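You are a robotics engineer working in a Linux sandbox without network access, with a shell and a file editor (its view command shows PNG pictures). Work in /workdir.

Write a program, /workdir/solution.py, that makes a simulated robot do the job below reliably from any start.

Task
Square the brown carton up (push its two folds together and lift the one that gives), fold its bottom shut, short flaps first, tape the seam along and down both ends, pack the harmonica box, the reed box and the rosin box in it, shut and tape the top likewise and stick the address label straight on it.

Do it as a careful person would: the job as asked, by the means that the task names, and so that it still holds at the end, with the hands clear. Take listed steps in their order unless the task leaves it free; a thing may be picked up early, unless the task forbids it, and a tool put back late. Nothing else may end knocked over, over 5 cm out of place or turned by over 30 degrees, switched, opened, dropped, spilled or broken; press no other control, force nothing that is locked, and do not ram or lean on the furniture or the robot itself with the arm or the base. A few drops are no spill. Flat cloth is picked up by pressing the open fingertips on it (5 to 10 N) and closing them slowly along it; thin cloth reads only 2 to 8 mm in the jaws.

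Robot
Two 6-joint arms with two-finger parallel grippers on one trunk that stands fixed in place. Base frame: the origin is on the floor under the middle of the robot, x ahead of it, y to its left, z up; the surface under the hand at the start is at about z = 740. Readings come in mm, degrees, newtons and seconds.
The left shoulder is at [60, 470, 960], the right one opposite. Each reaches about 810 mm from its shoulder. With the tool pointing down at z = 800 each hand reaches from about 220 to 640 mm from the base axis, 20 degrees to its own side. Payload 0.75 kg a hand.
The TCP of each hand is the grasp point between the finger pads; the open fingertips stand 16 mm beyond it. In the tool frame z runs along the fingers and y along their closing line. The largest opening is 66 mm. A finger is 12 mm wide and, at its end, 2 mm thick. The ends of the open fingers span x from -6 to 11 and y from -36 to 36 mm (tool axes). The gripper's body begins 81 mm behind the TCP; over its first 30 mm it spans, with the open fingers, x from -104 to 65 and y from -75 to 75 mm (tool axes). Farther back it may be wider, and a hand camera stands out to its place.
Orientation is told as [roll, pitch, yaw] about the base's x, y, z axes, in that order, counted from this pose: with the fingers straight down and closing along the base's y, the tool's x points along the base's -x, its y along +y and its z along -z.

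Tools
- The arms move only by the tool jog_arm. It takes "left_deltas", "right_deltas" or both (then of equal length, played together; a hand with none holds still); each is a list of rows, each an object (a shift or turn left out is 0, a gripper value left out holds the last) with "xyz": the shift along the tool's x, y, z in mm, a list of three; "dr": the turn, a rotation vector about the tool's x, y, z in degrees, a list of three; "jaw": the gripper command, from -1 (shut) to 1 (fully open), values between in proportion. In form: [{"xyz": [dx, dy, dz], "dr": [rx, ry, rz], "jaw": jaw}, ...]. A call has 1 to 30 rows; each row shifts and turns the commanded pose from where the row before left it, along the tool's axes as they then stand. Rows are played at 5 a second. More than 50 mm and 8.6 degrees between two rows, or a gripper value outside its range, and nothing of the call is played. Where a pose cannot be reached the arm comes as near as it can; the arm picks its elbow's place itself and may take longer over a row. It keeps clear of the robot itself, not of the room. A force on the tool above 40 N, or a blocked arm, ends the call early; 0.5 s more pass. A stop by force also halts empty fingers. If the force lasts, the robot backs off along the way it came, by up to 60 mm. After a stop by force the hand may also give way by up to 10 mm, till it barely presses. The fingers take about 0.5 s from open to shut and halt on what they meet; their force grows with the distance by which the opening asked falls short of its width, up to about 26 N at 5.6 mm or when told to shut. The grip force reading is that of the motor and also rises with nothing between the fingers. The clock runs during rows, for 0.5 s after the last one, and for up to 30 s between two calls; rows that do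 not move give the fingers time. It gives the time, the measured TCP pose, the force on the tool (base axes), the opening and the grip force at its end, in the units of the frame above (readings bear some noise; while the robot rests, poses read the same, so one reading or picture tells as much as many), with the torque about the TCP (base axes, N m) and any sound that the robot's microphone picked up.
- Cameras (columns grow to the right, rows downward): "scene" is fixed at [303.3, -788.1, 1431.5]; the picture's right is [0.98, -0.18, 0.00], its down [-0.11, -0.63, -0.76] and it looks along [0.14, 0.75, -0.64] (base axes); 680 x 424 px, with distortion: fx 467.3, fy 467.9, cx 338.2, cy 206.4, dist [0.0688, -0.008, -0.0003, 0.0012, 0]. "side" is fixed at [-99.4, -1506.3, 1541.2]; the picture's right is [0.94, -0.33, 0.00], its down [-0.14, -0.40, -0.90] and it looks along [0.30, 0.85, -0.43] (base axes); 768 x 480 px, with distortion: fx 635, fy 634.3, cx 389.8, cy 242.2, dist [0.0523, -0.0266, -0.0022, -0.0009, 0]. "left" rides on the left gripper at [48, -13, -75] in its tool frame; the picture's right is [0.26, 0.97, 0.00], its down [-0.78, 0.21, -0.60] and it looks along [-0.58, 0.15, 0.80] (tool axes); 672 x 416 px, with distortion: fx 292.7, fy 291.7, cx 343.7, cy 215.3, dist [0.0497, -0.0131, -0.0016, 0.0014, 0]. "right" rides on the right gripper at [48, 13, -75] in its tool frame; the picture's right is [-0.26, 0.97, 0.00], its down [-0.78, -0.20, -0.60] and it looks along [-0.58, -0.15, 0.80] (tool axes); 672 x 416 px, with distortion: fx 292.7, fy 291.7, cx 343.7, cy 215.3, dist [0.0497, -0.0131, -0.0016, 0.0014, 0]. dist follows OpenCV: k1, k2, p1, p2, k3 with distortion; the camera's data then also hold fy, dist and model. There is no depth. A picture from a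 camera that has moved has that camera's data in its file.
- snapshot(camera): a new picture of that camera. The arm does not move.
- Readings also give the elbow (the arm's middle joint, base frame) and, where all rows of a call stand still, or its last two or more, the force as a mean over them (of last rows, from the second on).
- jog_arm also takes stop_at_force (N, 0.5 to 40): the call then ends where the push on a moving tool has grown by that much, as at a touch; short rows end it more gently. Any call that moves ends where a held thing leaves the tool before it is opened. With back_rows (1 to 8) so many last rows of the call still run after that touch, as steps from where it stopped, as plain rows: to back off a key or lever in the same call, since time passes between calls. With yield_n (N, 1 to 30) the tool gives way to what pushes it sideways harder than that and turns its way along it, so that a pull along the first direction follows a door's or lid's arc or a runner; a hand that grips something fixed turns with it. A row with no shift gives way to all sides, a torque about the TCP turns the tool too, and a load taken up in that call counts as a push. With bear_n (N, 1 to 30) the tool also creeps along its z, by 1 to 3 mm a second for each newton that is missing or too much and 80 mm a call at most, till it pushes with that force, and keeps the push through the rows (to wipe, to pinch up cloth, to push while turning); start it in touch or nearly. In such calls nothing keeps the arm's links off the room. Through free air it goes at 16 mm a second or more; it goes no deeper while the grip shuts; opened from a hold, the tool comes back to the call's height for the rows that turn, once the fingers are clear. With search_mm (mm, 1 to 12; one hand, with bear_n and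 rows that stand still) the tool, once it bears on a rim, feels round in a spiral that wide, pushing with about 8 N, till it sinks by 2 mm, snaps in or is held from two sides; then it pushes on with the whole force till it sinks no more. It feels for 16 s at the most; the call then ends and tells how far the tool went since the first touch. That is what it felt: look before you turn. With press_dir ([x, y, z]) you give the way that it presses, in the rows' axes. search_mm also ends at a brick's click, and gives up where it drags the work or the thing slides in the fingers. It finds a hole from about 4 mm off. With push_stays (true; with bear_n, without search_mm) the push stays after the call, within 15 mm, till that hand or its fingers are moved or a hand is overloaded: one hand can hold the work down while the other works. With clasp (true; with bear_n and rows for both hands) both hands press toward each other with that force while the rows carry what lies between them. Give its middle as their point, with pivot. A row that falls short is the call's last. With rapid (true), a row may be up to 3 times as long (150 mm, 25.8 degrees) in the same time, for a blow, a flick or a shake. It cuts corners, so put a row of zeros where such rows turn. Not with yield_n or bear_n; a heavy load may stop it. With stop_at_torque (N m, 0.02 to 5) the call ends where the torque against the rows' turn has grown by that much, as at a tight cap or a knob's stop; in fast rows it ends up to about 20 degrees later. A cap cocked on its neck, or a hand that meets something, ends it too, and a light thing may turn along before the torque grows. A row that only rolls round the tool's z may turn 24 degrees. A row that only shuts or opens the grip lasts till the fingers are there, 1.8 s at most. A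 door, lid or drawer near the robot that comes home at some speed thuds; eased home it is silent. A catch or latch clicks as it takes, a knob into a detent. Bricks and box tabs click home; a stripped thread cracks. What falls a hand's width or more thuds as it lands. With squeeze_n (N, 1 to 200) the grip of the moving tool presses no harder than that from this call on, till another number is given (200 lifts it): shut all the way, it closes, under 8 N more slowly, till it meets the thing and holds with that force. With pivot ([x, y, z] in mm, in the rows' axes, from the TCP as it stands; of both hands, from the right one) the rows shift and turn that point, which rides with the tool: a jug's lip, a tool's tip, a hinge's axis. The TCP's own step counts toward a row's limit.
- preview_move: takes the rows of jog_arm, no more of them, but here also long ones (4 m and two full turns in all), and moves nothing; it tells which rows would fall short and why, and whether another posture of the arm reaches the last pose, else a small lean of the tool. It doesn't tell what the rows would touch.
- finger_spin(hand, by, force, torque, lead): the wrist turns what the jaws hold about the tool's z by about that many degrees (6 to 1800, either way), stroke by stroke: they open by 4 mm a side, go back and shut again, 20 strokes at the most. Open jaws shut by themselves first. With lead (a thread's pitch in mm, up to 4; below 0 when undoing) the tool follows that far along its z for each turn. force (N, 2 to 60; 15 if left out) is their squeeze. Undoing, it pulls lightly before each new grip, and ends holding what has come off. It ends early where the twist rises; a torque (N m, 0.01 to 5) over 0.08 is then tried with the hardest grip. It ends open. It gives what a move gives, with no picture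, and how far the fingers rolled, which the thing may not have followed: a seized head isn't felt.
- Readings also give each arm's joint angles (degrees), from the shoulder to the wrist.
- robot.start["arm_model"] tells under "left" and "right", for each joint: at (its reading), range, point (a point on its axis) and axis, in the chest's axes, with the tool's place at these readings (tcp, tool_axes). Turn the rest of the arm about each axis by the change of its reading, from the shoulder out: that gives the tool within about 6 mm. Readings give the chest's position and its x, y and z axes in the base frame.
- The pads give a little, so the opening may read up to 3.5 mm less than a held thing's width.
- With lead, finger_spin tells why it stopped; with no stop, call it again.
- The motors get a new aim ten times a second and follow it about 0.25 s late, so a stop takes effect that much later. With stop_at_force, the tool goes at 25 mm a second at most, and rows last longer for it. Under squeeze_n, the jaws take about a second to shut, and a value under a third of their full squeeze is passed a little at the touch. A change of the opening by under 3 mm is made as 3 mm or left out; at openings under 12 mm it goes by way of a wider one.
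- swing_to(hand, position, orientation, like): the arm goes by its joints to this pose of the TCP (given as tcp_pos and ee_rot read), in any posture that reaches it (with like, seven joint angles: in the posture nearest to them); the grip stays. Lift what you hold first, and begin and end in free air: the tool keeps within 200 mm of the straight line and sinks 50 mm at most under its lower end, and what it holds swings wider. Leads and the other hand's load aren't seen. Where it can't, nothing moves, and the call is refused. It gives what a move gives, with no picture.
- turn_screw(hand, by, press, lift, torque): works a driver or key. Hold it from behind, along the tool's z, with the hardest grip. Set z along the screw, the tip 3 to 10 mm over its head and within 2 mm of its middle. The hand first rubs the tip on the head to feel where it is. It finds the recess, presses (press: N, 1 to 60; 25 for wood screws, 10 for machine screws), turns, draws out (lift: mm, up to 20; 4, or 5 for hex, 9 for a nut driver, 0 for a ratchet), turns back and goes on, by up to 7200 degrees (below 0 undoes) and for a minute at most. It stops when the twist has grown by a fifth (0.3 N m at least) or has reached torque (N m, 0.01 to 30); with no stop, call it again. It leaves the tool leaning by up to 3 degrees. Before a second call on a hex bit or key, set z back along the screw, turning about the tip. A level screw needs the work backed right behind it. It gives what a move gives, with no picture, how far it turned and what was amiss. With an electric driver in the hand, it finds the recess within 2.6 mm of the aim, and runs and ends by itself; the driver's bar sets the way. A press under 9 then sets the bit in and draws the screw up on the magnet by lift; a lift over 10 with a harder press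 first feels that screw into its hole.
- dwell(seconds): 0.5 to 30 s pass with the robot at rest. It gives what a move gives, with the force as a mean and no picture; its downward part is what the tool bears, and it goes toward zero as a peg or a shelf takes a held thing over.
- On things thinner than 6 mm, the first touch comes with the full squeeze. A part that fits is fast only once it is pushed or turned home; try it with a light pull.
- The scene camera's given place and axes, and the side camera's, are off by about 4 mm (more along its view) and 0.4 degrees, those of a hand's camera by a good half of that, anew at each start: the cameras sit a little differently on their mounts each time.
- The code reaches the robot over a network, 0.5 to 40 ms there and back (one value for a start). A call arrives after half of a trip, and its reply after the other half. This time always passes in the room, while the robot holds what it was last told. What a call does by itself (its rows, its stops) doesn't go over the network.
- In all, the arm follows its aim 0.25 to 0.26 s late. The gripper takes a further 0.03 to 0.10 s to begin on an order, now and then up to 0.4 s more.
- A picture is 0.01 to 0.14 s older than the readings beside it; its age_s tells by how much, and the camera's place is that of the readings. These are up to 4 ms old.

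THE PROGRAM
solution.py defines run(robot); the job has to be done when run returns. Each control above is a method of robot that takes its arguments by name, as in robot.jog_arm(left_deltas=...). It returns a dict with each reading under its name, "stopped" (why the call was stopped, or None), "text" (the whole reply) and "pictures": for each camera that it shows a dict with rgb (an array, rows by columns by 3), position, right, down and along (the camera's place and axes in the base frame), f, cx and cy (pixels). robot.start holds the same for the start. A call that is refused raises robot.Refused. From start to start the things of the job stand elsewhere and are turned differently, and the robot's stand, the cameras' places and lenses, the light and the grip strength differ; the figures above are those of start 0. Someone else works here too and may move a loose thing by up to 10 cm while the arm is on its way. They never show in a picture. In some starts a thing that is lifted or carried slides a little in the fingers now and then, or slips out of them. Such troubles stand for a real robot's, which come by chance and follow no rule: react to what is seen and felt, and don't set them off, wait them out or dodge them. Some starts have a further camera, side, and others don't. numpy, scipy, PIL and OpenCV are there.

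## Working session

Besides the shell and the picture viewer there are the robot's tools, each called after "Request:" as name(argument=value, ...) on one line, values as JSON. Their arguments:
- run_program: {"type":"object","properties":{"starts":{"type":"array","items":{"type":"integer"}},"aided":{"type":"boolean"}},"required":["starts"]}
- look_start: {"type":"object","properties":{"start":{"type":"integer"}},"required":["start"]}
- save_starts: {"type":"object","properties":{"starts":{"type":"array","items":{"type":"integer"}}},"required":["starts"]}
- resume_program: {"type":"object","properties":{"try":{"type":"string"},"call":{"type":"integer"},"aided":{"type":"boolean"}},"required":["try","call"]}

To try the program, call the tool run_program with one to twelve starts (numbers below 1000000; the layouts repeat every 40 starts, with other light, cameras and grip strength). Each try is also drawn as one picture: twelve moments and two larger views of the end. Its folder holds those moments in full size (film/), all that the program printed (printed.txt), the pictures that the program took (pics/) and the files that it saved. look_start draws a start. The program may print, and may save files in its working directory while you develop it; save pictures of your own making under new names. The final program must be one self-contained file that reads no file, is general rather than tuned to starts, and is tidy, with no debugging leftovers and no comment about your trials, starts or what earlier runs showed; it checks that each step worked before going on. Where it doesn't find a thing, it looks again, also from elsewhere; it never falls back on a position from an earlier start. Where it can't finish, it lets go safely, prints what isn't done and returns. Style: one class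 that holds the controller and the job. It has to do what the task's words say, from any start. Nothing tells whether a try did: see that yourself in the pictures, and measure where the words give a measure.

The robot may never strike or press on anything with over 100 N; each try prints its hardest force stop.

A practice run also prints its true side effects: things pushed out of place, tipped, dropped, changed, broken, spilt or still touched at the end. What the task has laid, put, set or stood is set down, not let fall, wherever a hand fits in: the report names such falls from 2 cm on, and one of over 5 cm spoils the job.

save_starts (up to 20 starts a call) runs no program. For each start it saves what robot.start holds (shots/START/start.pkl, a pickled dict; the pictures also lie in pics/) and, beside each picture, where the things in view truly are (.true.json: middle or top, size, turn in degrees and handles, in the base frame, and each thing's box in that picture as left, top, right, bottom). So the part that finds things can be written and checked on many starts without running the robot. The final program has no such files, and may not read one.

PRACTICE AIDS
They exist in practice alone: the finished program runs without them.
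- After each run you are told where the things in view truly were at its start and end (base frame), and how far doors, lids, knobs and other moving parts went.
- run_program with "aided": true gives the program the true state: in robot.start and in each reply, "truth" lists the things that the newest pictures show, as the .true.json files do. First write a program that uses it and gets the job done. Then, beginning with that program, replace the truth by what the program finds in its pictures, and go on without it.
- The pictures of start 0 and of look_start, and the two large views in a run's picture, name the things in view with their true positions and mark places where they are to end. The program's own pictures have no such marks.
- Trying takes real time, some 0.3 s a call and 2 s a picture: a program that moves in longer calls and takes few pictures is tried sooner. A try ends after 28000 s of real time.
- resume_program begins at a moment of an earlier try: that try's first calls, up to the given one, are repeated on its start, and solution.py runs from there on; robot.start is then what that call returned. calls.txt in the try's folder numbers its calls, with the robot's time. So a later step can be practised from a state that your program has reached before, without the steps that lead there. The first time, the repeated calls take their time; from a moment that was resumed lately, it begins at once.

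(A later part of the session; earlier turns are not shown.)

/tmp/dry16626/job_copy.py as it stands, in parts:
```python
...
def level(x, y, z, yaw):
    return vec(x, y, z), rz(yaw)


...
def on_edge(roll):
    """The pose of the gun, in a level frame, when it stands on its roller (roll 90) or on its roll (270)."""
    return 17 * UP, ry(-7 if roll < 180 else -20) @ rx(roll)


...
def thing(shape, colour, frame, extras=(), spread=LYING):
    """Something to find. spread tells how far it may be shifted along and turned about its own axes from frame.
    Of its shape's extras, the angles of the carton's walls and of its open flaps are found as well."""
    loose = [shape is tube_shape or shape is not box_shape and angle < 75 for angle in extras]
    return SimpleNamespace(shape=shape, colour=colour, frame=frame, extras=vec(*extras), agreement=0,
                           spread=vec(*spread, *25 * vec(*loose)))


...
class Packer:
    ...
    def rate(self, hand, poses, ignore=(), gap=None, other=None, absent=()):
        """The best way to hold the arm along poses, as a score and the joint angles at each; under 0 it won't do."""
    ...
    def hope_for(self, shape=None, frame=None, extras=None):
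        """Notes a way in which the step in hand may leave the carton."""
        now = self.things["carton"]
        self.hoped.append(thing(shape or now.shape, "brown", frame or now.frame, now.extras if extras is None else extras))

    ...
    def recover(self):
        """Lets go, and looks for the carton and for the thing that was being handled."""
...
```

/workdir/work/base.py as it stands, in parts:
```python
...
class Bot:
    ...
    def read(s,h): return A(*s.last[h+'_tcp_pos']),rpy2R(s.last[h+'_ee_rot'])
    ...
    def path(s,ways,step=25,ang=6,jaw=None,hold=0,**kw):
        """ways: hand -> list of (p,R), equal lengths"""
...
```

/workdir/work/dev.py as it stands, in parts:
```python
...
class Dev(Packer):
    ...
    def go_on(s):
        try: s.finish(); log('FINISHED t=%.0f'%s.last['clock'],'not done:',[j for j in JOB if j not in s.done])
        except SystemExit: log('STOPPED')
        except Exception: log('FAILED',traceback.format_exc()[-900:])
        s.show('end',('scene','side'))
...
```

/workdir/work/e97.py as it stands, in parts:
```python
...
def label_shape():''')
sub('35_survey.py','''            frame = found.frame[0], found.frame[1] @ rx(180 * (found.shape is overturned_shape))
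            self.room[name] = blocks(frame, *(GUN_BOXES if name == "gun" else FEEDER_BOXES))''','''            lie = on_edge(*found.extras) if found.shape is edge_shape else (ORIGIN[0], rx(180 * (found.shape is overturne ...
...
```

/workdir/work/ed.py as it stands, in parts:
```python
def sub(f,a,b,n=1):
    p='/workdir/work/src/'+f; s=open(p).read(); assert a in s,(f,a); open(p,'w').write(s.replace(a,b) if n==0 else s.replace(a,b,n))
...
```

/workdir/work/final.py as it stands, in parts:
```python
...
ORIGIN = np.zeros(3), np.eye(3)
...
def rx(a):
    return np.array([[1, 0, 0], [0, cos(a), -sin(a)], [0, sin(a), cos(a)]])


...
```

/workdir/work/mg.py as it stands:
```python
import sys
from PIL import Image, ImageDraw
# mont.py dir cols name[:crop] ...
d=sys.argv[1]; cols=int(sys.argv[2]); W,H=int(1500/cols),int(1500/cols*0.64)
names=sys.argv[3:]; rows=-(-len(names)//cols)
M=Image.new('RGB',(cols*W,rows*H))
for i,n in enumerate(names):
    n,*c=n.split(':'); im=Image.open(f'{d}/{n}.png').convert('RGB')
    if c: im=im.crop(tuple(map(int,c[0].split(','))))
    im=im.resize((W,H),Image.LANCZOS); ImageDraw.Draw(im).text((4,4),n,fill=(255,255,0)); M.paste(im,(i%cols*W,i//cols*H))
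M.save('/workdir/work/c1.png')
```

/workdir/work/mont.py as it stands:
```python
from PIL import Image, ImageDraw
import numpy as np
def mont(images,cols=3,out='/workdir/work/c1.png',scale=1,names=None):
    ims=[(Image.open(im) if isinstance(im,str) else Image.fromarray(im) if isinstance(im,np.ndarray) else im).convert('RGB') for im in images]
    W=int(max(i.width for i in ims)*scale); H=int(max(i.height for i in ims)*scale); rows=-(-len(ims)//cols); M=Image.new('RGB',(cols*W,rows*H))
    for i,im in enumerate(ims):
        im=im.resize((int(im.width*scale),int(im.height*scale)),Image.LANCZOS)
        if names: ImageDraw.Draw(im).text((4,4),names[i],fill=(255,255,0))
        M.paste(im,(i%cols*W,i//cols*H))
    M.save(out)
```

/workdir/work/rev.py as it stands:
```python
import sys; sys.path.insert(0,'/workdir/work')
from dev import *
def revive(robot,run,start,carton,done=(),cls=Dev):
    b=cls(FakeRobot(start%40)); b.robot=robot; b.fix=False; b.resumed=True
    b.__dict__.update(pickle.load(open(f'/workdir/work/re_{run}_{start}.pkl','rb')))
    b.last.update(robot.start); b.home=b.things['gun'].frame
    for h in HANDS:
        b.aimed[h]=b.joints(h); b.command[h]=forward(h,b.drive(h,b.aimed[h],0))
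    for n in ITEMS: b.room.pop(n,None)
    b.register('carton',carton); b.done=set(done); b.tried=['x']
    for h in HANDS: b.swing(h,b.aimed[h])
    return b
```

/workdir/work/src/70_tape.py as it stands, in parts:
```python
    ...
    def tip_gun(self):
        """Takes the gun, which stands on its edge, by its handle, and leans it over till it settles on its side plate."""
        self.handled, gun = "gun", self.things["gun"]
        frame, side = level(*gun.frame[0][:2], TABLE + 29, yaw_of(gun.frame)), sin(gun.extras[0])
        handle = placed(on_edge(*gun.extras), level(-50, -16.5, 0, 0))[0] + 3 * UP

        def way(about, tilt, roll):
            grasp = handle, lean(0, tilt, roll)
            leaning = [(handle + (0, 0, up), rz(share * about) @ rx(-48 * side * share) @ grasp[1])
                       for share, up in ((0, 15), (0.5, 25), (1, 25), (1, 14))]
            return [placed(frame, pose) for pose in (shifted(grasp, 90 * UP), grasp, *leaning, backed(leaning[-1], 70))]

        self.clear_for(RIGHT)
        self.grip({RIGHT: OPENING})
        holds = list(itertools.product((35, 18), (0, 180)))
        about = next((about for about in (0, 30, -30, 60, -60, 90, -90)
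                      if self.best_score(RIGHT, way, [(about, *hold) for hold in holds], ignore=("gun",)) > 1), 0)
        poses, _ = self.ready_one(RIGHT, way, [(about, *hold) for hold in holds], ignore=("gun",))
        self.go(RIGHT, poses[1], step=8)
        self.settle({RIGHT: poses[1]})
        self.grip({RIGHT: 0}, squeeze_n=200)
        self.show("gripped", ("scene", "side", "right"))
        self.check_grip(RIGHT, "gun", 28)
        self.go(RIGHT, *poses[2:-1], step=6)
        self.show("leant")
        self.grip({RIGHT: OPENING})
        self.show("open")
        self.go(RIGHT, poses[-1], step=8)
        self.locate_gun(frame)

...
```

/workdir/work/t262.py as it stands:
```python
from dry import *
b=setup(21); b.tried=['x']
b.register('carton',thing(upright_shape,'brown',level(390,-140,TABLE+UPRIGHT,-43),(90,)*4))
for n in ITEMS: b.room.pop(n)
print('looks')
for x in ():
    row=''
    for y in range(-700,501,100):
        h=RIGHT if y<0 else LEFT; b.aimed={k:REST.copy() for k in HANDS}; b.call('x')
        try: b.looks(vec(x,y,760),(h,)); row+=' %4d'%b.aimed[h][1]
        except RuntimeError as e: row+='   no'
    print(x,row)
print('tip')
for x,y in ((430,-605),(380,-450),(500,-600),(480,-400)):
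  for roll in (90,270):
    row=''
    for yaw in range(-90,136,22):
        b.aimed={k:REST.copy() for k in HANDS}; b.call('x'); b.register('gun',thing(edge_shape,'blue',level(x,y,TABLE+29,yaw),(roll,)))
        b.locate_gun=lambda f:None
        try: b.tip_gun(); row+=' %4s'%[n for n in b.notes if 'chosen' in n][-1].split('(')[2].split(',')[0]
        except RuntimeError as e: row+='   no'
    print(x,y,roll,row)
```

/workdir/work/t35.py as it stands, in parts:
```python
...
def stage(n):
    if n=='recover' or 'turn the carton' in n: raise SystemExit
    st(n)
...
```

Request:
resume_program(try="096_start261", call=721, aided=true)

```text
start 261: the program ran to its end; ended at 1583 s after 39 calls; force stops 0; side effects: post gun is still touched; picture: runs/100_start261/film.png
truly, at the start (base frame, mm): brown carton middle [336.0, -215.0, 742.0], turned -77.0 degrees; harmonica box middle [221.0, 56.0, 755.0], turned -92.0 degrees; brown carton inside top [293.0, -225.0, 828.0], turned -77.0 degrees; reed box middle [308.0, 21.0, 753.0], turned -102.0 degrees; rosin box middle [284.0, 197.0, 754.0], turned 144.0 degrees; address label middle [541.0, -42.0, 815.0], turned -87.0 degrees; brown carton back wall middle [375.0, -381.0, 752.0], turned to 178.0 degrees (shut 90.0, open 0.0); brown carton right wall middle [383.0, -415.0, 745.0], turned to 2.0 degrees (shut 90.0, open 0.0); brown carton back top flap middle [466.0, -359.0, 752.0], turned to 0.0 degrees (shut 90.0, open 0.0); brown carton right top flap middle [471.0, -394.0, 745.0], turned to -0.0 degrees (shut 90.0, open 0.0); brown carton back bottom flap middle [284.0, -402.0, 752.0], turned to 0.0 degrees (shut 90.0, open 0.0); brown carton right bottom flap middle [296.0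, -435.0, 745.0], turned to -0.0 degrees (shut 90.0, open 0.0); blue tape gun middle [419.0, -596.0, 769.0], turned 8.0 degrees; label feeder middle [567.0, -40.0, 777.0], turned -87.0 degrees; brown carton left top flap middle [416.0, -160.0, 749.0], turned to 0.0 degrees (shut 90.0, open 0.0); brown carton front top flap middle [428.0, -194.0, 742.0], turned to 0.0 degrees (shut 90.0, open 0.0)
truly, at the end (base frame, mm): brown carton middle [449.0, -77.0, 792.0], turned -43.0 degrees; address label middle [541.0, -42.0, 815.0], turned -87.0 degrees; blue tape gun middle [430.0, -605.0, 786.0], turned 48.0 degrees; brown carton right wall middle [479.0, -223.0, 792.0], turned to 90.4 degrees (shut 90.0, open 0.0); brown carton back wall middle [330.0, -204.0, 792.0], turned to 89.6 degrees (shut 90.0, open 0.0); stock box middle [830.0, -700.0, 767.0], turned -92.0 degrees
truly, parts that move: brown carton back wall turns from 90 (shut) to 0 (open) degrees: 178 at the start, 89.6 to 178 on the way, 89.6 at the end; brown carton right wall turns from 90 (shut) to 0 (open) degrees: 2 at the start, 2 to 90.4 on the way, 90.4 at the end; brown carton back top flap turns from 90 (shut) to 0 (open) degrees: 0 at the start, 0 to 90.2 on the way, 90.2 at the end; brown carton right top flap turns from 90 (shut) to 0 (open) degrees: -0 at the start, -0 to 92.2 on the way, 92.2 at the end; brown carton back bottom flap turns from 90 (shut) to 0 (open) degrees: 0 at the start, 0 to 90 on the way, 90 at the end; brown carton right bottom flap turns from 90 (shut) to 0 (open) degrees: -0 at the start, -0 to -0 on the way, -0 at the end; brown carton left top flap turns from 90 (shut) to 0 (open) degrees: 0 at the start, 0 to 90 on the way, 90 at the end; brown carton front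 top flap turns from 90 (shut) to 0 (open) degrees: 0 at the start, 0 to 90.3 on the way, 90.3 at the end
Couldn't lay the gun on its side: the gun isn't in the right hand.
```

```bash
cd /workdir; grep -A1 gripped runs/100_start261/log.txt | cut -c1-200; P=($(ls runs/100_start261/pics | grep png | sort -n | tail -5 | sed 's/.png//')); python3 work/mg.py runs/100_start261/pics 3 ${P[0]}:320,20,560,180 ${P[1]}:380,250,740,480 ${P[2]}
```

```text
gripped #37 L p[ 345  470 1096] e[-2  1  0] F[2 0 2] g65.5 R p[ 389 -638  765] e[-4  1 -2] F[ 2 -2  0] g45.8
     carton [449.0, -77.0, 792.0] -43.0 90 rw=90 ('blue ', [430.0, -605.0, 786.0], 48.0, 90)
```

View /workdir/work/c1.png

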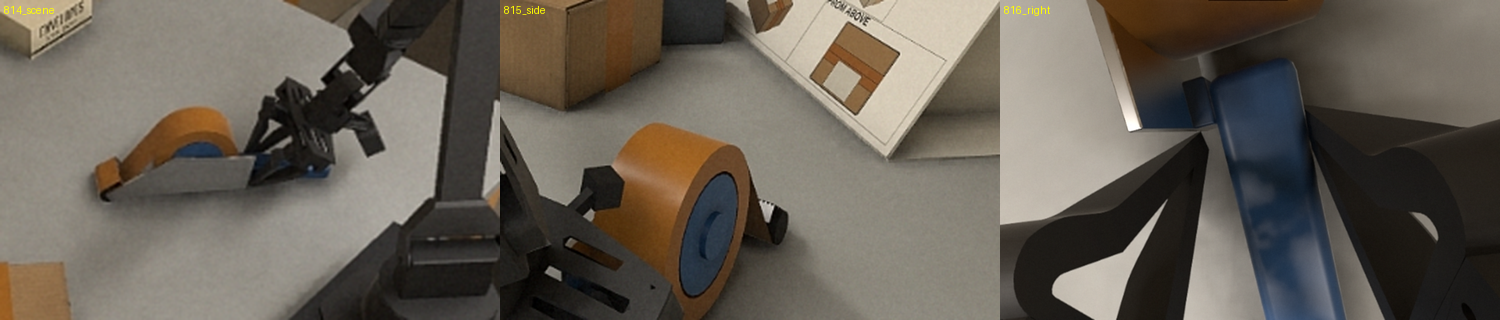

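```bash
cd /workdir; sed -i 's/level(-50, -16.5, 0, 0))\[0\] + 3 \* UP/level(-70, -16.5, 0, 0))[0] + 4 * UP/' work/src/70_tape.py; sed -i 's/itertools.product((35, 18), (0, 180))/itertools.product((30, 15, 0), (0, 180))/' work/src/70_tape.py; cd work; timeout 570 python3 t262.py
```

```text
looks
tip
430 -605 90     0    0    0    0    0    0    0    0    0    0    0
430 -605 270     0    0    0    0    0    0    0   30   30   30    0
380 -450 90     0  -30   30    0    0    0    0   30    0    0    0
380 -450 270     0   30    0    0    0    0    0    0    0    0    0
500 -600 90    30    0    0    0    0    0    0    0    0    0    0
500 -600 270     0    0    0    0    0    0    0  -30   60   60   30
480 -400 90   -60  -60  -60  -60   30    0    0    0    0    0    0
480 -400 270    60   30    0    0    0    0    0    0  -30   60   30
```

Request:
resume_program(try="096_start261", call=721, aided=true)

```text
start 261: the program ran to its end; ended at 1587 s after 39 calls; force stops 0; side effects: post gun is still touched; picture: runs/101_start261/film.png
truly, at the start (base frame, mm): brown carton middle [336.0, -215.0, 742.0], turned -77.0 degrees; harmonica box middle [221.0, 56.0, 755.0], turned -92.0 degrees; brown carton inside top [293.0, -225.0, 828.0], turned -77.0 degrees; reed box middle [308.0, 21.0, 753.0], turned -102.0 degrees; rosin box middle [284.0, 197.0, 754.0], turned 144.0 degrees; address label middle [541.0, -42.0, 815.0], turned -87.0 degrees; brown carton back wall middle [375.0, -381.0, 752.0], turned to 178.0 degrees (shut 90.0, open 0.0); brown carton right wall middle [383.0, -415.0, 745.0], turned to 2.0 degrees (shut 90.0, open 0.0); brown carton back top flap middle [466.0, -359.0, 752.0], turned to 0.0 degrees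 (shut 90.0, open 0.0); brown carton right top flap middle [471.0, -394.0, 745.0], turned to -0.0 degrees (shut 90.0, open 0.0); brown carton back bottom flap middle [284.0, -402.0, 752.0], turned to 0.0 degrees (shut 90.0, open 0.0); brown carton right bottom flap middle [296.0, -435.0, 745.0], turned to -0.0 degrees (shut 90.0, open 0.0); blue tape gun middle [419.0, -596.0, 769.0], turned 8.0 degrees; label feeder middle [567.0, -40.0, 777.0], turned -87.0 degrees; brown carton left top flap middle [416.0, -160.0, 749.0], turned to 0.0 degrees (shut 90.0, open 0.0); brown carton front top flap middle [428.0, -194.0, 742.0], turned to 0.0 degrees (shut 90.0, open 0.0)
truly, at the end (base frame, mm): brown carton middle [449.0, -77.0, 792.0], turned -43.0 degrees; address label middle [541.0, -42.0, 815.0], turned -87.0 degrees; blue tape gun middle [428.0, -603.0, 786.0], turned 47.0 degrees; brown carton right wall middle [479.0, -223.0, 792.0], turned to 90.4 degrees (shut 90.0, open 0.0)
truly, parts that move: brown carton back wall turns from 90 (shut) to 0 (open) degrees: 178 at the start, 89.6 to 178 on the way, 89.6 at the end; brown carton right wall turns from 90 (shut) to 0 (open) degrees: 2 at the start, 2 to 90.4 on the way, 90.4 at the end; brown carton back top flap turns from 90 (shut) to 0 (open) degrees: 0 at the start, 0 to 90.2 on the way, 90.2 at the end; brown carton right top flap turns from 90 (shut) to 0 (open) degrees: -0 at the start, -0 to 92.2 on the way, 92.2 at the end; brown carton back bottom flap turns from 90 (shut) to 0 (open) degrees: 0 at the start, 0 to 90 on the way, 90 at the end; brown carton right bottom flap turns from 90 (shut) to 0 (open) degrees: -0 at the start, -0 to -0 on the way, -0 at the end; brown carton left top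 flap turns from 90 (shut) to 0 (open) degrees: 0 at the start, 0 to 90 on the way, 90 at the end; brown carton front top flap turns from 90 (shut) to 0 (open) degrees: 0 at the start, 0 to 90.3 on the way, 90.3 at the end
Couldn't lay the gun on its side: the gun isn't in the right hand.
```

```bash
cd /workdir; grep -A1 gripped runs/101_start261/log.txt | cut -c1-200
```

```text
gripped #37 L p[ 346  470 1096] e[-2  0 -1] F[2 0 2] g65.5 R p[ 377 -654  765] e[0 1 0] F[ 3 -3  2] g33.8
     carton [449.0, -77.0, 792.0] -43.0 90 rw=90 ('blue ', [428.0, -603.0, 786.0], 47.0, 90)
```

```bash
cd /workdir; sed -i 's/self.check_grip(RIGHT, "gun", 28)/self.check_grip(RIGHT, "gun", 35)/; /self.show("gripped", ("scene", "side", "right"))/d' work/src/70_tape.py
```

```text
(no output)
```

Request:
resume_program(try="096_start261", call=721, aided=true)

```text
start 261: the program ran to its end; ended at 1825 s after 191 calls; force stops 0; side effects: none; picture: runs/102_start261/film.png
truly, at the start (base frame, mm): brown carton middle [336.0, -215.0, 742.0], turned -77.0 degrees; harmonica box middle [221.0, 56.0, 755.0], turned -92.0 degrees; brown carton inside top [293.0, -225.0, 828.0], turned -77.0 degrees; reed box middle [308.0, 21.0, 753.0], turned -102.0 degrees; rosin box middle [284.0, 197.0, 754.0], turned 144.0 degrees; address label middle [541.0, -42.0, 815.0], turned -87.0 degrees; brown carton back wall middle [375.0, -381.0, 752.0], turned to 178.0 degrees (shut 90.0, open 0.0); brown carton right wall middle [383.0, -415.0, 745.0], turned to 2.0 degrees (shut 90.0, open 0.0); brown carton back top flap middle [466.0, -359.0, 752.0], turned to 0.0 degrees (shut 90.0, open 0.0); brown carton right top flap middle [471.0, -394.0, 745.0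], turned to -0.0 degrees (shut 90.0, open 0.0); brown carton back bottom flap middle [284.0, -402.0, 752.0], turned to 0.0 degrees (shut 90.0, open 0.0); brown carton right bottom flap middle [296.0, -435.0, 745.0], turned to -0.0 degrees (shut 90.0, open 0.0); blue tape gun middle [419.0, -596.0, 769.0], turned 8.0 degrees; label feeder middle [567.0, -40.0, 777.0], turned -87.0 degrees; brown carton left top flap middle [416.0, -160.0, 749.0], turned to 0.0 degrees (shut 90.0, open 0.0); brown carton front top flap middle [428.0, -194.0, 742.0], turned to 0.0 degrees (shut 90.0, open 0.0)
truly, at the end (base frame, mm): brown carton middle [429.0, -173.0, 792.0], turned -43.0 degrees; address label middle [392.0, -205.0, 845.0], turned -133.0 degrees; brown carton back top flap middle [339.0, -268.0, 843.0], turned to 90.2 degrees (shut 90.0, open 0.0); brown carton right top flap middle [427.0, -289.0, 838.0], turned to 92.1 degrees (shut 90.0, open 0.0); brown carton back wall middle [310.0, -299.0, 792.0], turned to 89.6 degrees (shut 90.0, open 0.0); brown carton right wall middle [458.0, -319.0, 792.0], turned to 90.4 degrees (shut 90.0, open 0.0); blue tape gun middle [420.0, -591.0, 769.0], turned 8.0 degrees; brown carton front top flap middle [399.0, -204.0, 843.0], turned to 90.3 degrees (shut 90.0, open 0.0); brown carton left top flap middle [311.0, -183.0, 839.0], turned to 90.0 degrees (shut 90.0, open 0.0); brown carton back bottom flap middle [339.0, -268.0, 742.0], turned to 90.0 degrees (shut 90.0, open 0.0); brown carton left wall middle [280.0, -153.0, 792.0], turned to 90.4 degrees (shut 90.0, open 0.0)
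truly, parts that move: brown carton back wall turns from 90 (shut) to 0 (open) degrees: 178 at the start, 89.6 to 178 on the way, 89.6 at the end; brown carton right wall turns from 90 (shut) to 0 (open) degrees: 2 at the start, 2 to 90.4 on the way, 90.4 at the end; brown carton back top flap turns from 90 (shut) to 0 (open) degrees: 0 at the start, 0 to 90.3 on the way, 90.2 at the end; brown carton right top flap turns from 90 (shut) to 0 (open) degrees: -0 at the start, -0 to 92.2 on the way, 92.1 at the end; brown carton back bottom flap turns from 90 (shut) to 0 (open) degrees: 0 at the start, 0 to 90 on the way, 90 at the end; brown carton right bottom flap turns from 90 (shut) to 0 (open) degrees: -0 at the start, -0 to -0 on the way, -0 at the end; brown carton left top flap turns from 90 (shut) to 0 (open) degrees: 0 at the start, 0 to 90 on the way, 90 at the end; brown carton front top flap turns from 90 (shut) to 0 (open) degrees: 0 at the start, 0 to 90.3 on the way, 90.3 at the end
```

```bash
cd /workdir
cat > solution.py <<'EOF'
import sys; sys.path.insert(0,'/workdir/work')
from rev import *
def run(robot):
    c=thing(upright_shape,'brown',level(330,-28,TABLE+UPRIGHT,-86),(0,)*4)
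    b=revive(robot,'096',232,c,JOB[:7]+('cover the bottom seam','check the bottom tape','move the carton for folding its top'))
    for flaps in ((0, 90, 0, 90), (0, 90, 0, 0), (0, 0, 0, 90)): b.hope_for(extras=flaps)
    b.tried=['fold the short top flaps','recover']; b.stage('recover'); b.recover(); b.stop_at='label'; b.go_on()
EOF
```

```text
(no output)
```

Request:
resume_program(try="096_start232", call=574, aided=true)

```text
start 232: the program ran to its end; ended at 1539 s after 194 calls; force stops 0; side effects: none; picture: runs/103_start232/film.png
truly, at the start (base frame, mm): brown carton middle [477.0, -244.0, 742.0], turned -108.0 degrees; harmonica box middle [325.0, 91.0, 755.0], turned 95.0 degrees; brown carton inside top [434.0, -231.0, 828.0], turned -108.0 degrees; reed box middle [462.0, 22.0, 753.0], turned -113.0 degrees; rosin box middle [428.0, 129.0, 754.0], turned -124.0 degrees; address label middle [599.0, 49.0, 815.0], turned -86.0 degrees; brown carton back bottom flap middle [336.0, -378.0, 752.0], turned to 0.0 degrees (shut 90.0, open 0.0); brown carton back wall middle [425.0, -406.0, 752.0], turned to 178.0 degrees (shut 90.0, open 0.0); brown carton front bottom flap middle [387.0, -216.0, 742.0], turned to 0.0 degrees (shut 90.0, open 0.0); brown carton left bottom flap middle [402.0, -183.0, 749.0], turned to 0.0 degrees (shut 90.0, open 0.0); brown carton left wall middle [487.0, -211.0, 749.0], turned to 2.0 degrees (shut 90.0, open 0.0); brown carton right bottom flap middle [329.0, -412.0, 745.0], turned to -0.0 degrees (shut 90.0, open 0.0); brown carton right wall middle [415.0, -440.0, 745.0], turned to 2.0 degrees (shut 90.0, open 0.0); brown carton back top flap middle [515.0, -434.0, 752.0], turned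 to 0.0 degrees (shut 90.0, open 0.0); brown carton front top flap middle [566.0, -272.0, 742.0], turned to 0.0 degrees (shut 90.0, open 0.0); brown carton left top flap middle [573.0, -238.0, 749.0], turned to 0.0 degrees (shut 90.0, open 0.0)
truly, at the end (base frame, mm): brown carton middle [440.0, -68.0, 792.0], turned -41.0 degrees; address label middle [599.0, 49.0, 815.0], turned -86.0 degrees; brown carton right top flap middle [442.0, -186.0, 839.0], turned to 90.0 degrees (shut 90.0, open 0.0); brown carton left top flap middle [325.0, -81.0, 839.0], turned to 90.0 degrees (shut 90.0, open 0.0); brown carton right wall middle [475.0, -215.0, 792.0], turned to 89.1 degrees (shut 90.0, open 0.0); brown carton back top flap middle [355.0, -167.0, 843.0], turned to 90.2 degrees (shut 90.0, open 0.0); brown carton left wall middle [292.0, -53.0, 792.0], turned to 89.1 degrees (shut 90.0, open 0.0); brown carton back wall middle [327.0, -200.0, 792.0], turned to 90.9 degrees (shut 90.0, open 0.0); brown carton front top flap middle [411.0, -100.0, 843.0], turned to 90.3 degrees (shut 90.0, open 0.0); brown carton left bottom flap middle [325.0, -81.0, 745.0], turned to 89.7 degrees (shut 90.0, open 0.0); brown carton front bottom flap middle [411.0, -100.0, 742.0], turned to 90.0 degrees (shut 90.0, open 0.0); blue tape gun middle [490.0, -637.0, 769.0], turned 11.0 degrees; carton leaflet middle [796.0, -363.0, 873.0], turned -94.0 degrees; label feeder middle [625.0, 51.0, 777.0], turned -86.0 degrees
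truly, parts that move: brown carton back bottom flap turns from 90 (shut) to 0 (open) degrees: 0 at the start, -1.5 to 90.3 on the way, 90 at the end; brown carton back wall turns from 90 (shut) to 0 (open) degrees: 178 at the start, 45 to 178 on the way, 90.9 at the end; brown carton front bottom flap turns from 90 (shut) to 0 (open) degrees: 0 at the start, -0.5 to 90.3 on the way, 90 at the end; brown carton left bottom flap turns from 90 (shut) to 0 (open) degrees: 0 at the start, 0 to 149.3 on the way, 89.7 at the end; brown carton left wall turns from 90 (shut) to 0 (open) degrees: 2 at the start, 2 to 135 on the way, 89.1 at the end; brown carton right bottom flap turns from 90 (shut) to 0 (open) degrees: -0 at the start, -0 to 148.2 on the way, 89.7 at the end; brown carton right wall turns from 90 (shut) to 0 (open) degrees: 2 at the start, 2 to 135 on the way, 89.1 at the end; brown carton back top flap turns from 90 (shut) to 0 (open) degrees: 0 at the start, 0 to 90.3 on the way, 90.2 at the end
```

```bash
cd /workdir; grep "^==\|TROUBLE\|dwelt" -A0 runs/103_start232/log.txt | grep -v "^--" | cut -c1-150; grep -A1 dwelt runs/103_start232/log.txt | tail -1 | cut -c1-150; python3 work/strip.py /workdir/solution.py; wc -l solution.py; awk 'length>130' solution.py | wc -l; python3 -m pyflakes solution.py 2>&1 | head; cd work; (./dryall > dry_out.txt 2>&1; echo finished >> dry_out.txt) & sleep 560; cat /workdir/work/dry_out.txt | cut -c1-200
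```

```text
== s1 #2 t=1179 22:58 recover
== s2 #13 t=1195 22:58 look the table over
== s3 #13 t=1195 22:58 fold the short top flaps
dwelt #30 L p[322  45 799] e[-2 -2  0] F[ 1 -4  1] g0.0 R p[ 328 -118  806] e[0 4 1] F[ 0  2 -1] g0.0
== s4 #38 t=1262 22:59 fold the far top flap
== s5 #57 t=1293 23:00 fold the near top flap
== s6 #80 t=1334 23:00 move the carton for taping its top
== s7 #104 t=1373 23:01 tape the top
== s8 #188 t=1530 23:04 check the top tape
== s9 #192 t=1539 23:04 take the label
     carton [408.0, -31.0, 792.0] -88.0 90 bbf=90 btf=1 fbf=90 ftf=-1 lbf=89 ltf=147 lw=89 rbf=89 rtf=142 rw=89
2370 lines, over 130: 1 max 131
2370 solution.py
1
python3.13: No module named pyflakes
```

```bash
cd /workdir; awk 'length>130' solution.py; sleep 240; cat work/dry_out.txt | cut -c1-250 | head -8
```

```text
            lie = on_edge(*found.extras) if found.shape is edge_shape else (ORIGIN[0], rx(180 * (found.shape is overturned_shape)))
2(2) 4(2) 6(2) 8(2) 10(2) 12(2) 14(2) 16(2) 18(2) 20(2) 22(2) 24(2) 26(2) 28(2) 30(2) 32(2) 34(2) 36(2) 38(2) 1(2) 3(2) 5(2) 7(2) 9(2) 11(2) 13(2) 15(2) 17(2) 19(2) 21(2) 23(2) 25(2) 27(2) 29(2) 31(2) 33(2) 35(2) 37(2) 39(2) 
0 FAIL at slide the flat carton clear: there is no room or reach for the next move t=102 calls 61 cpu 9 min score 20
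    0 slide the flat carton clear -> there is no room or reach for the next mov
     WHY left (array([ 152.3, -112. ,   10. ]), 0, 0, -90) ['q4 0..0 q5 71..90 q6 88..97 q3>23 q2<69 shelf 2 first 19']
     WHY left (array([  69.2, -112. ,   10. ]), 0, 13, 90) ['q4 0..1 q5 60..75 q6 -95..-88 q3>25 q2<69 shelf 18 first 57']
     WHY left (array([ 152.3, -112. ,   10. ]), 0, 0, 90) ['q4 0..0 q5 71..90 q6 -91..-81 q3>22 q2<69 shelf 1 first 19']
     WHY right (array([ 152.3, -112. ,   10. ]), 0, 0, 0) ['q4 0..0 q5 38..58 q6 -28..-23 q3>88 q2<39 gun 49 first 57']
     WHY right (array([ 152.3, -112. ,   10. ]), 0, 0, 90) ['q4 0..0 q5 38..58 q6 61..66 q3>88 q2<39 gun 63 first 57']
```

```bash
cd /workdir/work; python3 - <<'EOF'
from ed import *
sub('35_survey.py','''            lie = on_edge(*found.extras) if found.shape is edge_shape else (ORIGIN[0], rx(180 * (found.shape is overturned_shape)))
''','''            flip = ORIGIN[0], rx(180 * (found.shape is overturned_shape))
            lie = on_edge(*found.extras) if found.shape is edge_shape else flip
''')
EOF
cd ..; python3 work/strip.py /workdir/solution.py; python3 -c "import ast;ast.parse(open('solution.py').read())"; cp -r work/src work/src_v16; cp solution.py work/solution_v16.py; (cd work; python3 dry.py "[1]")
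```

```text
2371 lines, over 130: 0 max 130
1 OK t=1178 calls 425 cpu 13 min score 2
```

Request:
run_program(starts=[235,236,237,238,239,240,241,242,243,244,272,301])

```text
start 235: the program ran to its end; ended at 1561 s after 771 calls; force stops 0; side effects: none; picture: runs/104_start235/film.png
truly, at the start (base frame, mm): brown carton middle [390.0, -215.0, 742.0], turned -90.0 degrees; harmonica box middle [269.0, -7.0, 755.0], turned -111.0 degrees; brown carton inside top [345.0, -215.0, 828.0], turned -90.0 degrees; reed box middle [368.0, -44.0, 753.0], turned 9.0 degrees; rosin box middle [311.0, 176.0, 754.0], turned -73.0 degrees; address label middle [520.0, 20.0, 815.0], turned -90.0 degrees; brown carton back wall middle [390.0, -385.0, 752.0], turned to 178.0 degrees (shut 90.0, open 0.0); brown carton back top flap middle [484.0, -385.0, 752.0], turned to 0.0 degrees (shut 90.0, open 0.0); brown carton right wall middle [390.0, -420.0, 745.0], turned to 2.0 degrees (shut 90.0, open 0.0); brown carton back bottom flap middle [296.0, -385.0, 752.0], turned to 0.0 degrees (shut 90.0, open 0.0); brown carton right top flap middle [480.0, -420.0, 745.0], turned to -0.0 degrees (shut 90.0, open 0.0); brown carton right bottom flap middle [300.0, -420.0, 745.0], turned to -0.0 degrees (shut 90.0, open 0.0); brown carton left wall middle [390.0, -180.0, 749.0], turned to 2.0 degrees (shut 90.0, open 0.0); brown carton front top flap middle [484.0, -215.0, 742.0], turned to 0.0 degrees (shut 90.0, open 0.0); brown carton front bottom flap middle [296.0, -215.0, 742.0], turned to 0.0 degrees (shut 90.0, open 0.0); brown carton left top flap middle [480.0, -180.0, 749.0], turned to 0.0 degrees (shut 90.0, open 0.0)
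truly, at the end (base frame, mm): brown carton middle [443.0, -99.0, 792.0], turned -43.0 degrees; address label middle [408.0, -135.0, 845.0], turned -132.0 degrees; blue tape gun middle [416.0, -638.0, 769.0], turned 11.0 degrees; brown carton right top flap middle [442.0, -219.0, 839.0], turned to 90.0 degrees (shut 90.0, open 0.0); brown carton back top flap middle [358.0, -198.0, 843.0], turned to 90.2 degrees (shut 90.0, open 0.0); brown carton back wall middle [328.0, -230.0, 792.0], turned to 92.0 degrees (shut 90.0, open 0.0); brown carton right wall middle [475.0, -248.0, 792.0], turned to 88.0 degrees (shut 90.0, open 0.0); brown carton front top flap middle [414.0, -131.0, 843.0], turned to 90.3 degrees (shut 90.0, open 0.0); brown carton right bottom flap middle [442.0, -219.0, 745.0], turned to 89.7 degrees (shut 90.0, open 0.0); brown carton left top flap middle [329.0, -110.0, 839.0], turned to 90.0 degrees (shut 90.0, open 0.0)
truly, parts that move: brown carton back wall turns from 90 (shut) to 0 (open) degrees: 178 at the start, 45 to 178 on the way, 92 at the end; brown carton back top flap turns from 90 (shut) to 0 (open) degrees: 0 at the start, -0.3 to 90.3 on the way, 90.2 at the end; brown carton right wall turns from 90 (shut) to 0 (open) degrees: 2 at the start, 2 to 135 on the way, 88 at the end; brown carton back bottom flap turns from 90 (shut) to 0 (open) degrees: 0 at the start, -2.2 to 90.3 on the way, 90 at the end; brown carton right top flap turns from 90 (shut) to 0 (open) degrees: -0 at the start, -0.1 to 149.7 on the way, 90 at the end; brown carton right bottom flap turns from 90 (shut) to 0 (open) degrees: -0 at the start, -0 to 147 on the way, 89.7 at the end; brown carton left wall turns from 90 (shut) to 0 (open) degrees: 2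 at the start, 2 to 135 on the way, 88 at the end; brown carton front top flap turns from 90 (shut) to 0 (open) degrees: 0 at the start, -1 to 90.3 on the way, 90.3 at the end

start 236: the program ran to its end; ended at 1613 s after 790 calls; force stops 0; side effects: none; picture: runs/104_start236/film.png
truly, at the start (base frame, mm): brown carton middle [462.0, -110.0, 742.0], turned -108.0 degrees; harmonica box middle [302.0, 166.0, 755.0], turned 29.0 degrees; brown carton inside top [419.0, -97.0, 828.0], turned -108.0 degrees; reed box middle [261.0, 1.0, 753.0], turned 15.0 degrees; rosin box middle [426.0, 201.0, 754.0], turned 4.0 degrees; address label middle [538.0, 112.0, 815.0], turned -96.0 degrees; brown carton front bottom flap middle [372.0, -82.0, 742.0], turned to 0.0 degrees (shut 90.0, open 0.0); brown carton left bottom flap middle [386.0, -49.0, 749.0], turned to 0.0 degrees (shut 90.0, open 0.0); brown carton back bottom flap middle [321.0, -244.0, 752.0], turned to 0.0 degrees (shut 90.0, open 0.0); brown carton left wall middle [472.0, -77.0, 749.0], turned to 2.0 degrees (shut 90.0, open 0.0); label feeder middle [564.0, 109.0, 777.0], turned -96.0 degrees; brown carton right bottom flap middle [314.0, -278.0, 745.0], turned to -0.0 degrees (shut 90.0, open 0.0); brown carton back wall middle [410.0, -272.0, 752.0], turned to 178.0 degrees (shut 90.0, open 0.0); brown carton right wall middle [399.0, -306.0, 745.0], turned to 2.0 degrees (shut 90.0, open 0.0); brown carton left top flap middle [558.0, -104.0, 749.0], turned to 0.0 degrees (shut 90.0, open 0.0); brown carton front top flap middle [551.0, -138.0, 742.0], turned to 0.0 degrees (shut 90.0, open 0.0)
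truly, at the end (base frame, mm): brown carton middle [448.0, -80.0, 792.0], turned -42.0 degrees; address label middle [414.0, -112.0, 845.0], turned -133.0 degrees; blue tape gun middle [433.0, -566.0, 769.0], turned -11.0 degrees; brown carton right top flap middle [447.0, -196.0, 838.0], turned to 92.1 degrees (shut 90.0, open 0.0); brown carton back top flap middle [359.0, -175.0, 843.0], turned to 90.2 degrees (shut 90.0, open 0.0); brown carton back wall middle [330.0, -207.0, 792.0], turned to 89.7 degrees (shut 90.0, open 0.0); brown carton right wall middle [478.0, -226.0, 792.0], turned to 90.3 degrees (shut 90.0, open 0.0)
truly, parts that move: brown carton front bottom flap turns from 90 (shut) to 0 (open) degrees: 0 at the start, 0 to 90.3 on the way, 90 at the end; brown carton left bottom flap turns from 90 (shut) to 0 (open) degrees: 0 at the start, 0 to 148.4 on the way, 89.7 at the end; brown carton back bottom flap turns from 90 (shut) to 0 (open) degrees: 0 at the start, -1.2 to 90.3 on the way, 90 at the end; brown carton left wall turns from 90 (shut) to 0 (open) degrees: 2 at the start, 2 to 135 on the way, 90.3 at the end; brown carton right bottom flap turns from 90 (shut) to 0 (open) degrees: -0 at the start, -0 to 149.2 on the way, 89.7 at the end; brown carton back wall turns from 90 (shut) to 0 (open) degrees: 178 at the start, 45 to 178 on the way, 89.7 at the end; brown carton right wall turns from 90 (shut) to 0 (open) degrees: 2 at the start, 2 to 135 on the way, 90.3 at the end; brown carton left top flap turns from 90 (shut) to 0 (open) degrees: 0 at the start, 0 to 135.8 on the way, 90 at the end
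Couldn't put the reed box aside: the reed box has moved.

start 237: the program ran to its end; ended at 1477 s after 708 calls; force stops 0; side effects: none; picture: runs/104_start237/film.png
truly, at the start (base frame, mm): brown carton middle [411.0, -188.0, 742.0], turned -92.0 degrees; harmonica box middle [280.0, 102.0, 755.0], turned 69.0 degrees; brown carton inside top [366.0, -187.0, 828.0], turned -92.0 degrees; reed box middle [389.0, 73.0, 753.0], turned 25.0 degrees; rosin box middle [496.0, 231.0, 754.0], turned 64.0 degrees; address label middle [570.0, 59.0, 815.0], turned -111.0 degrees; brown carton left bottom flap middle [322.0, -150.0, 749.0], turned to 0.0 degrees (shut 90.0, open 0.0); brown carton front bottom flap middle [317.0, -185.0, 742.0], turned to 0.0 degrees (shut 90.0, open 0.0); brown carton left wall middle [412.0, -153.0, 749.0], turned to 2.0 degrees (shut 90.0, open 0.0); brown carton back bottom flap middle [310.0, -354.0, 752.0], turned to 0.0 degrees (shut 90.0, open 0.0); brown carton back wall middle [404.0, -358.0, 752.0], turned to 178.0 degrees (shut 90.0, open 0.0); brown carton left top flap middle [502.0, -157.0, 749.0], turned to 0.0 degrees (shut 90.0, open 0.0); brown carton right bottom flap middle [313.0, -390.0, 745.0], turned to -0.0 degrees (shut 90.0, open 0.0); brown carton front top flap middle [505.0, -192.0, 742.0], turned to 0.0 degrees (shut 90.0, open 0.0); brown carton right wall middle [403.0, -393.0, 745.0], turned to 2.0 degrees (shut 90.0, open 0.0); brown carton back top flap middle [498.0, -362.0, 752.0], turned to 0.0 degrees (shut 90.0, open 0.0)
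truly, at the end (base frame, mm): brown carton middle [439.0, -80.0, 792.0], turned -43.0 degrees; address label middle [407.0, -112.0, 845.0], turned -133.0 degrees; blue tape gun middle [413.0, -627.0, 769.0], turned 16.0 degrees; brown carton right top flap middle [438.0, -198.0, 839.0], turned to 90.0 degrees (shut 90.0, open 0.0); brown carton back top flap middle [352.0, -177.0, 843.0], turned to 90.1 degrees (shut 90.0, open 0.0); brown carton back wall middle [322.0, -209.0, 792.0], turned to 90.8 degrees (shut 90.0, open 0.0); brown carton right wall middle [470.0, -227.0, 792.0], turned to 89.2 degrees (shut 90.0, open 0.0); brown carton front top flap middle [409.0, -112.0, 843.0], turned to 90.3 degrees (shut 90.0, open 0.0)
truly, parts that move: brown carton left bottom flap turns from 90 (shut) to 0 (open) degrees: 0 at the start, 0 to 149.7 on the way, 89.7 at the end; brown carton front bottom flap turns from 90 (shut) to 0 (open) degrees: 0 at the start, 0 to 90.3 on the way, 90 at the end; brown carton left wall turns from 90 (shut) to 0 (open) degrees: 2 at the start, 2 to 135 on the way, 89.2 at the end; brown carton back bottom flap turns from 90 (shut) to 0 (open) degrees: 0 at the start, -1.3 to 90.3 on the way, 90 at the end; brown carton back wall turns from 90 (shut) to 0 (open) degrees: 178 at the start, 45 to 178 on the way, 90.8 at the end; brown carton left top flap turns from 90 (shut) to 0 (open) degrees: 0 at the start, 0 to 149.9 on the way, 90 at the end; brown carton right bottom flap turns from 90 (shut) to 0 (open) degrees: -0 at the start, -0 to 148.9 on the way, 89.7 at the end; brown carton front top flap turns from 90 (shut) to 0 (open) degrees: 0 at the start, -1.2 to 90.3 on the way, 90.3 at the end

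start 238: the program ran to its end; ended at 1566 s after 782 calls; force stops 0; side effects: none; picture: runs/104_start238/film.png
truly, at the start (base frame, mm): brown carton middle [440.0, -215.0, 742.0], turned -90.0 degrees; harmonica box middle [336.0, -18.0, 755.0], turned 33.0 degrees; brown carton inside top [395.0, -215.0, 828.0], turned -90.0 degrees; reed box middle [495.0, 130.0, 753.0], turned 170.0 degrees; rosin box middle [347.0, 147.0, 754.0], turned 25.0 degrees; address label middle [570.0, 20.0, 815.0], turned -90.0 degrees; brown carton back wall middle [440.0, -385.0, 752.0], turned to 178.0 degrees (shut 90.0, open 0.0); brown carton back bottom flap middle [346.0, -385.0, 752.0], turned to 0.0 degrees (shut 90.0, open 0.0); brown carton right wall middle [440.0, -420.0, 745.0], turned to 2.0 degrees (shut 90.0, open 0.0); brown carton right bottom flap middle [350.0, -420.0, 745.0], turned to -0.0 degrees (shut 90.0, open 0.0); brown carton back top flap middle [534.0, -385.0, 752.0], turned to 0.0 degrees (shut 90.0, open 0.0); brown carton front bottom flap middle [346.0, -215.0, 742.0], turned to 0.0 degrees (shut 90.0, open 0.0); brown carton left wall middle [440.0, -180.0, 749.0], turned to 2.0 degrees (shut 90.0, open 0.0); brown carton left bottom flap middle [350.0, -180.0, 749.0], turned to 0.0 degrees (shut 90.0, open 0.0); brown carton right top flap middle [530.0, -420.0, 745.0], turned to -0.0 degrees (shut 90.0, open 0.0); brown carton front top flap middle [534.0, -215.0, 742.0], turned to 0.0 degrees (shut 90.0, open 0.0)
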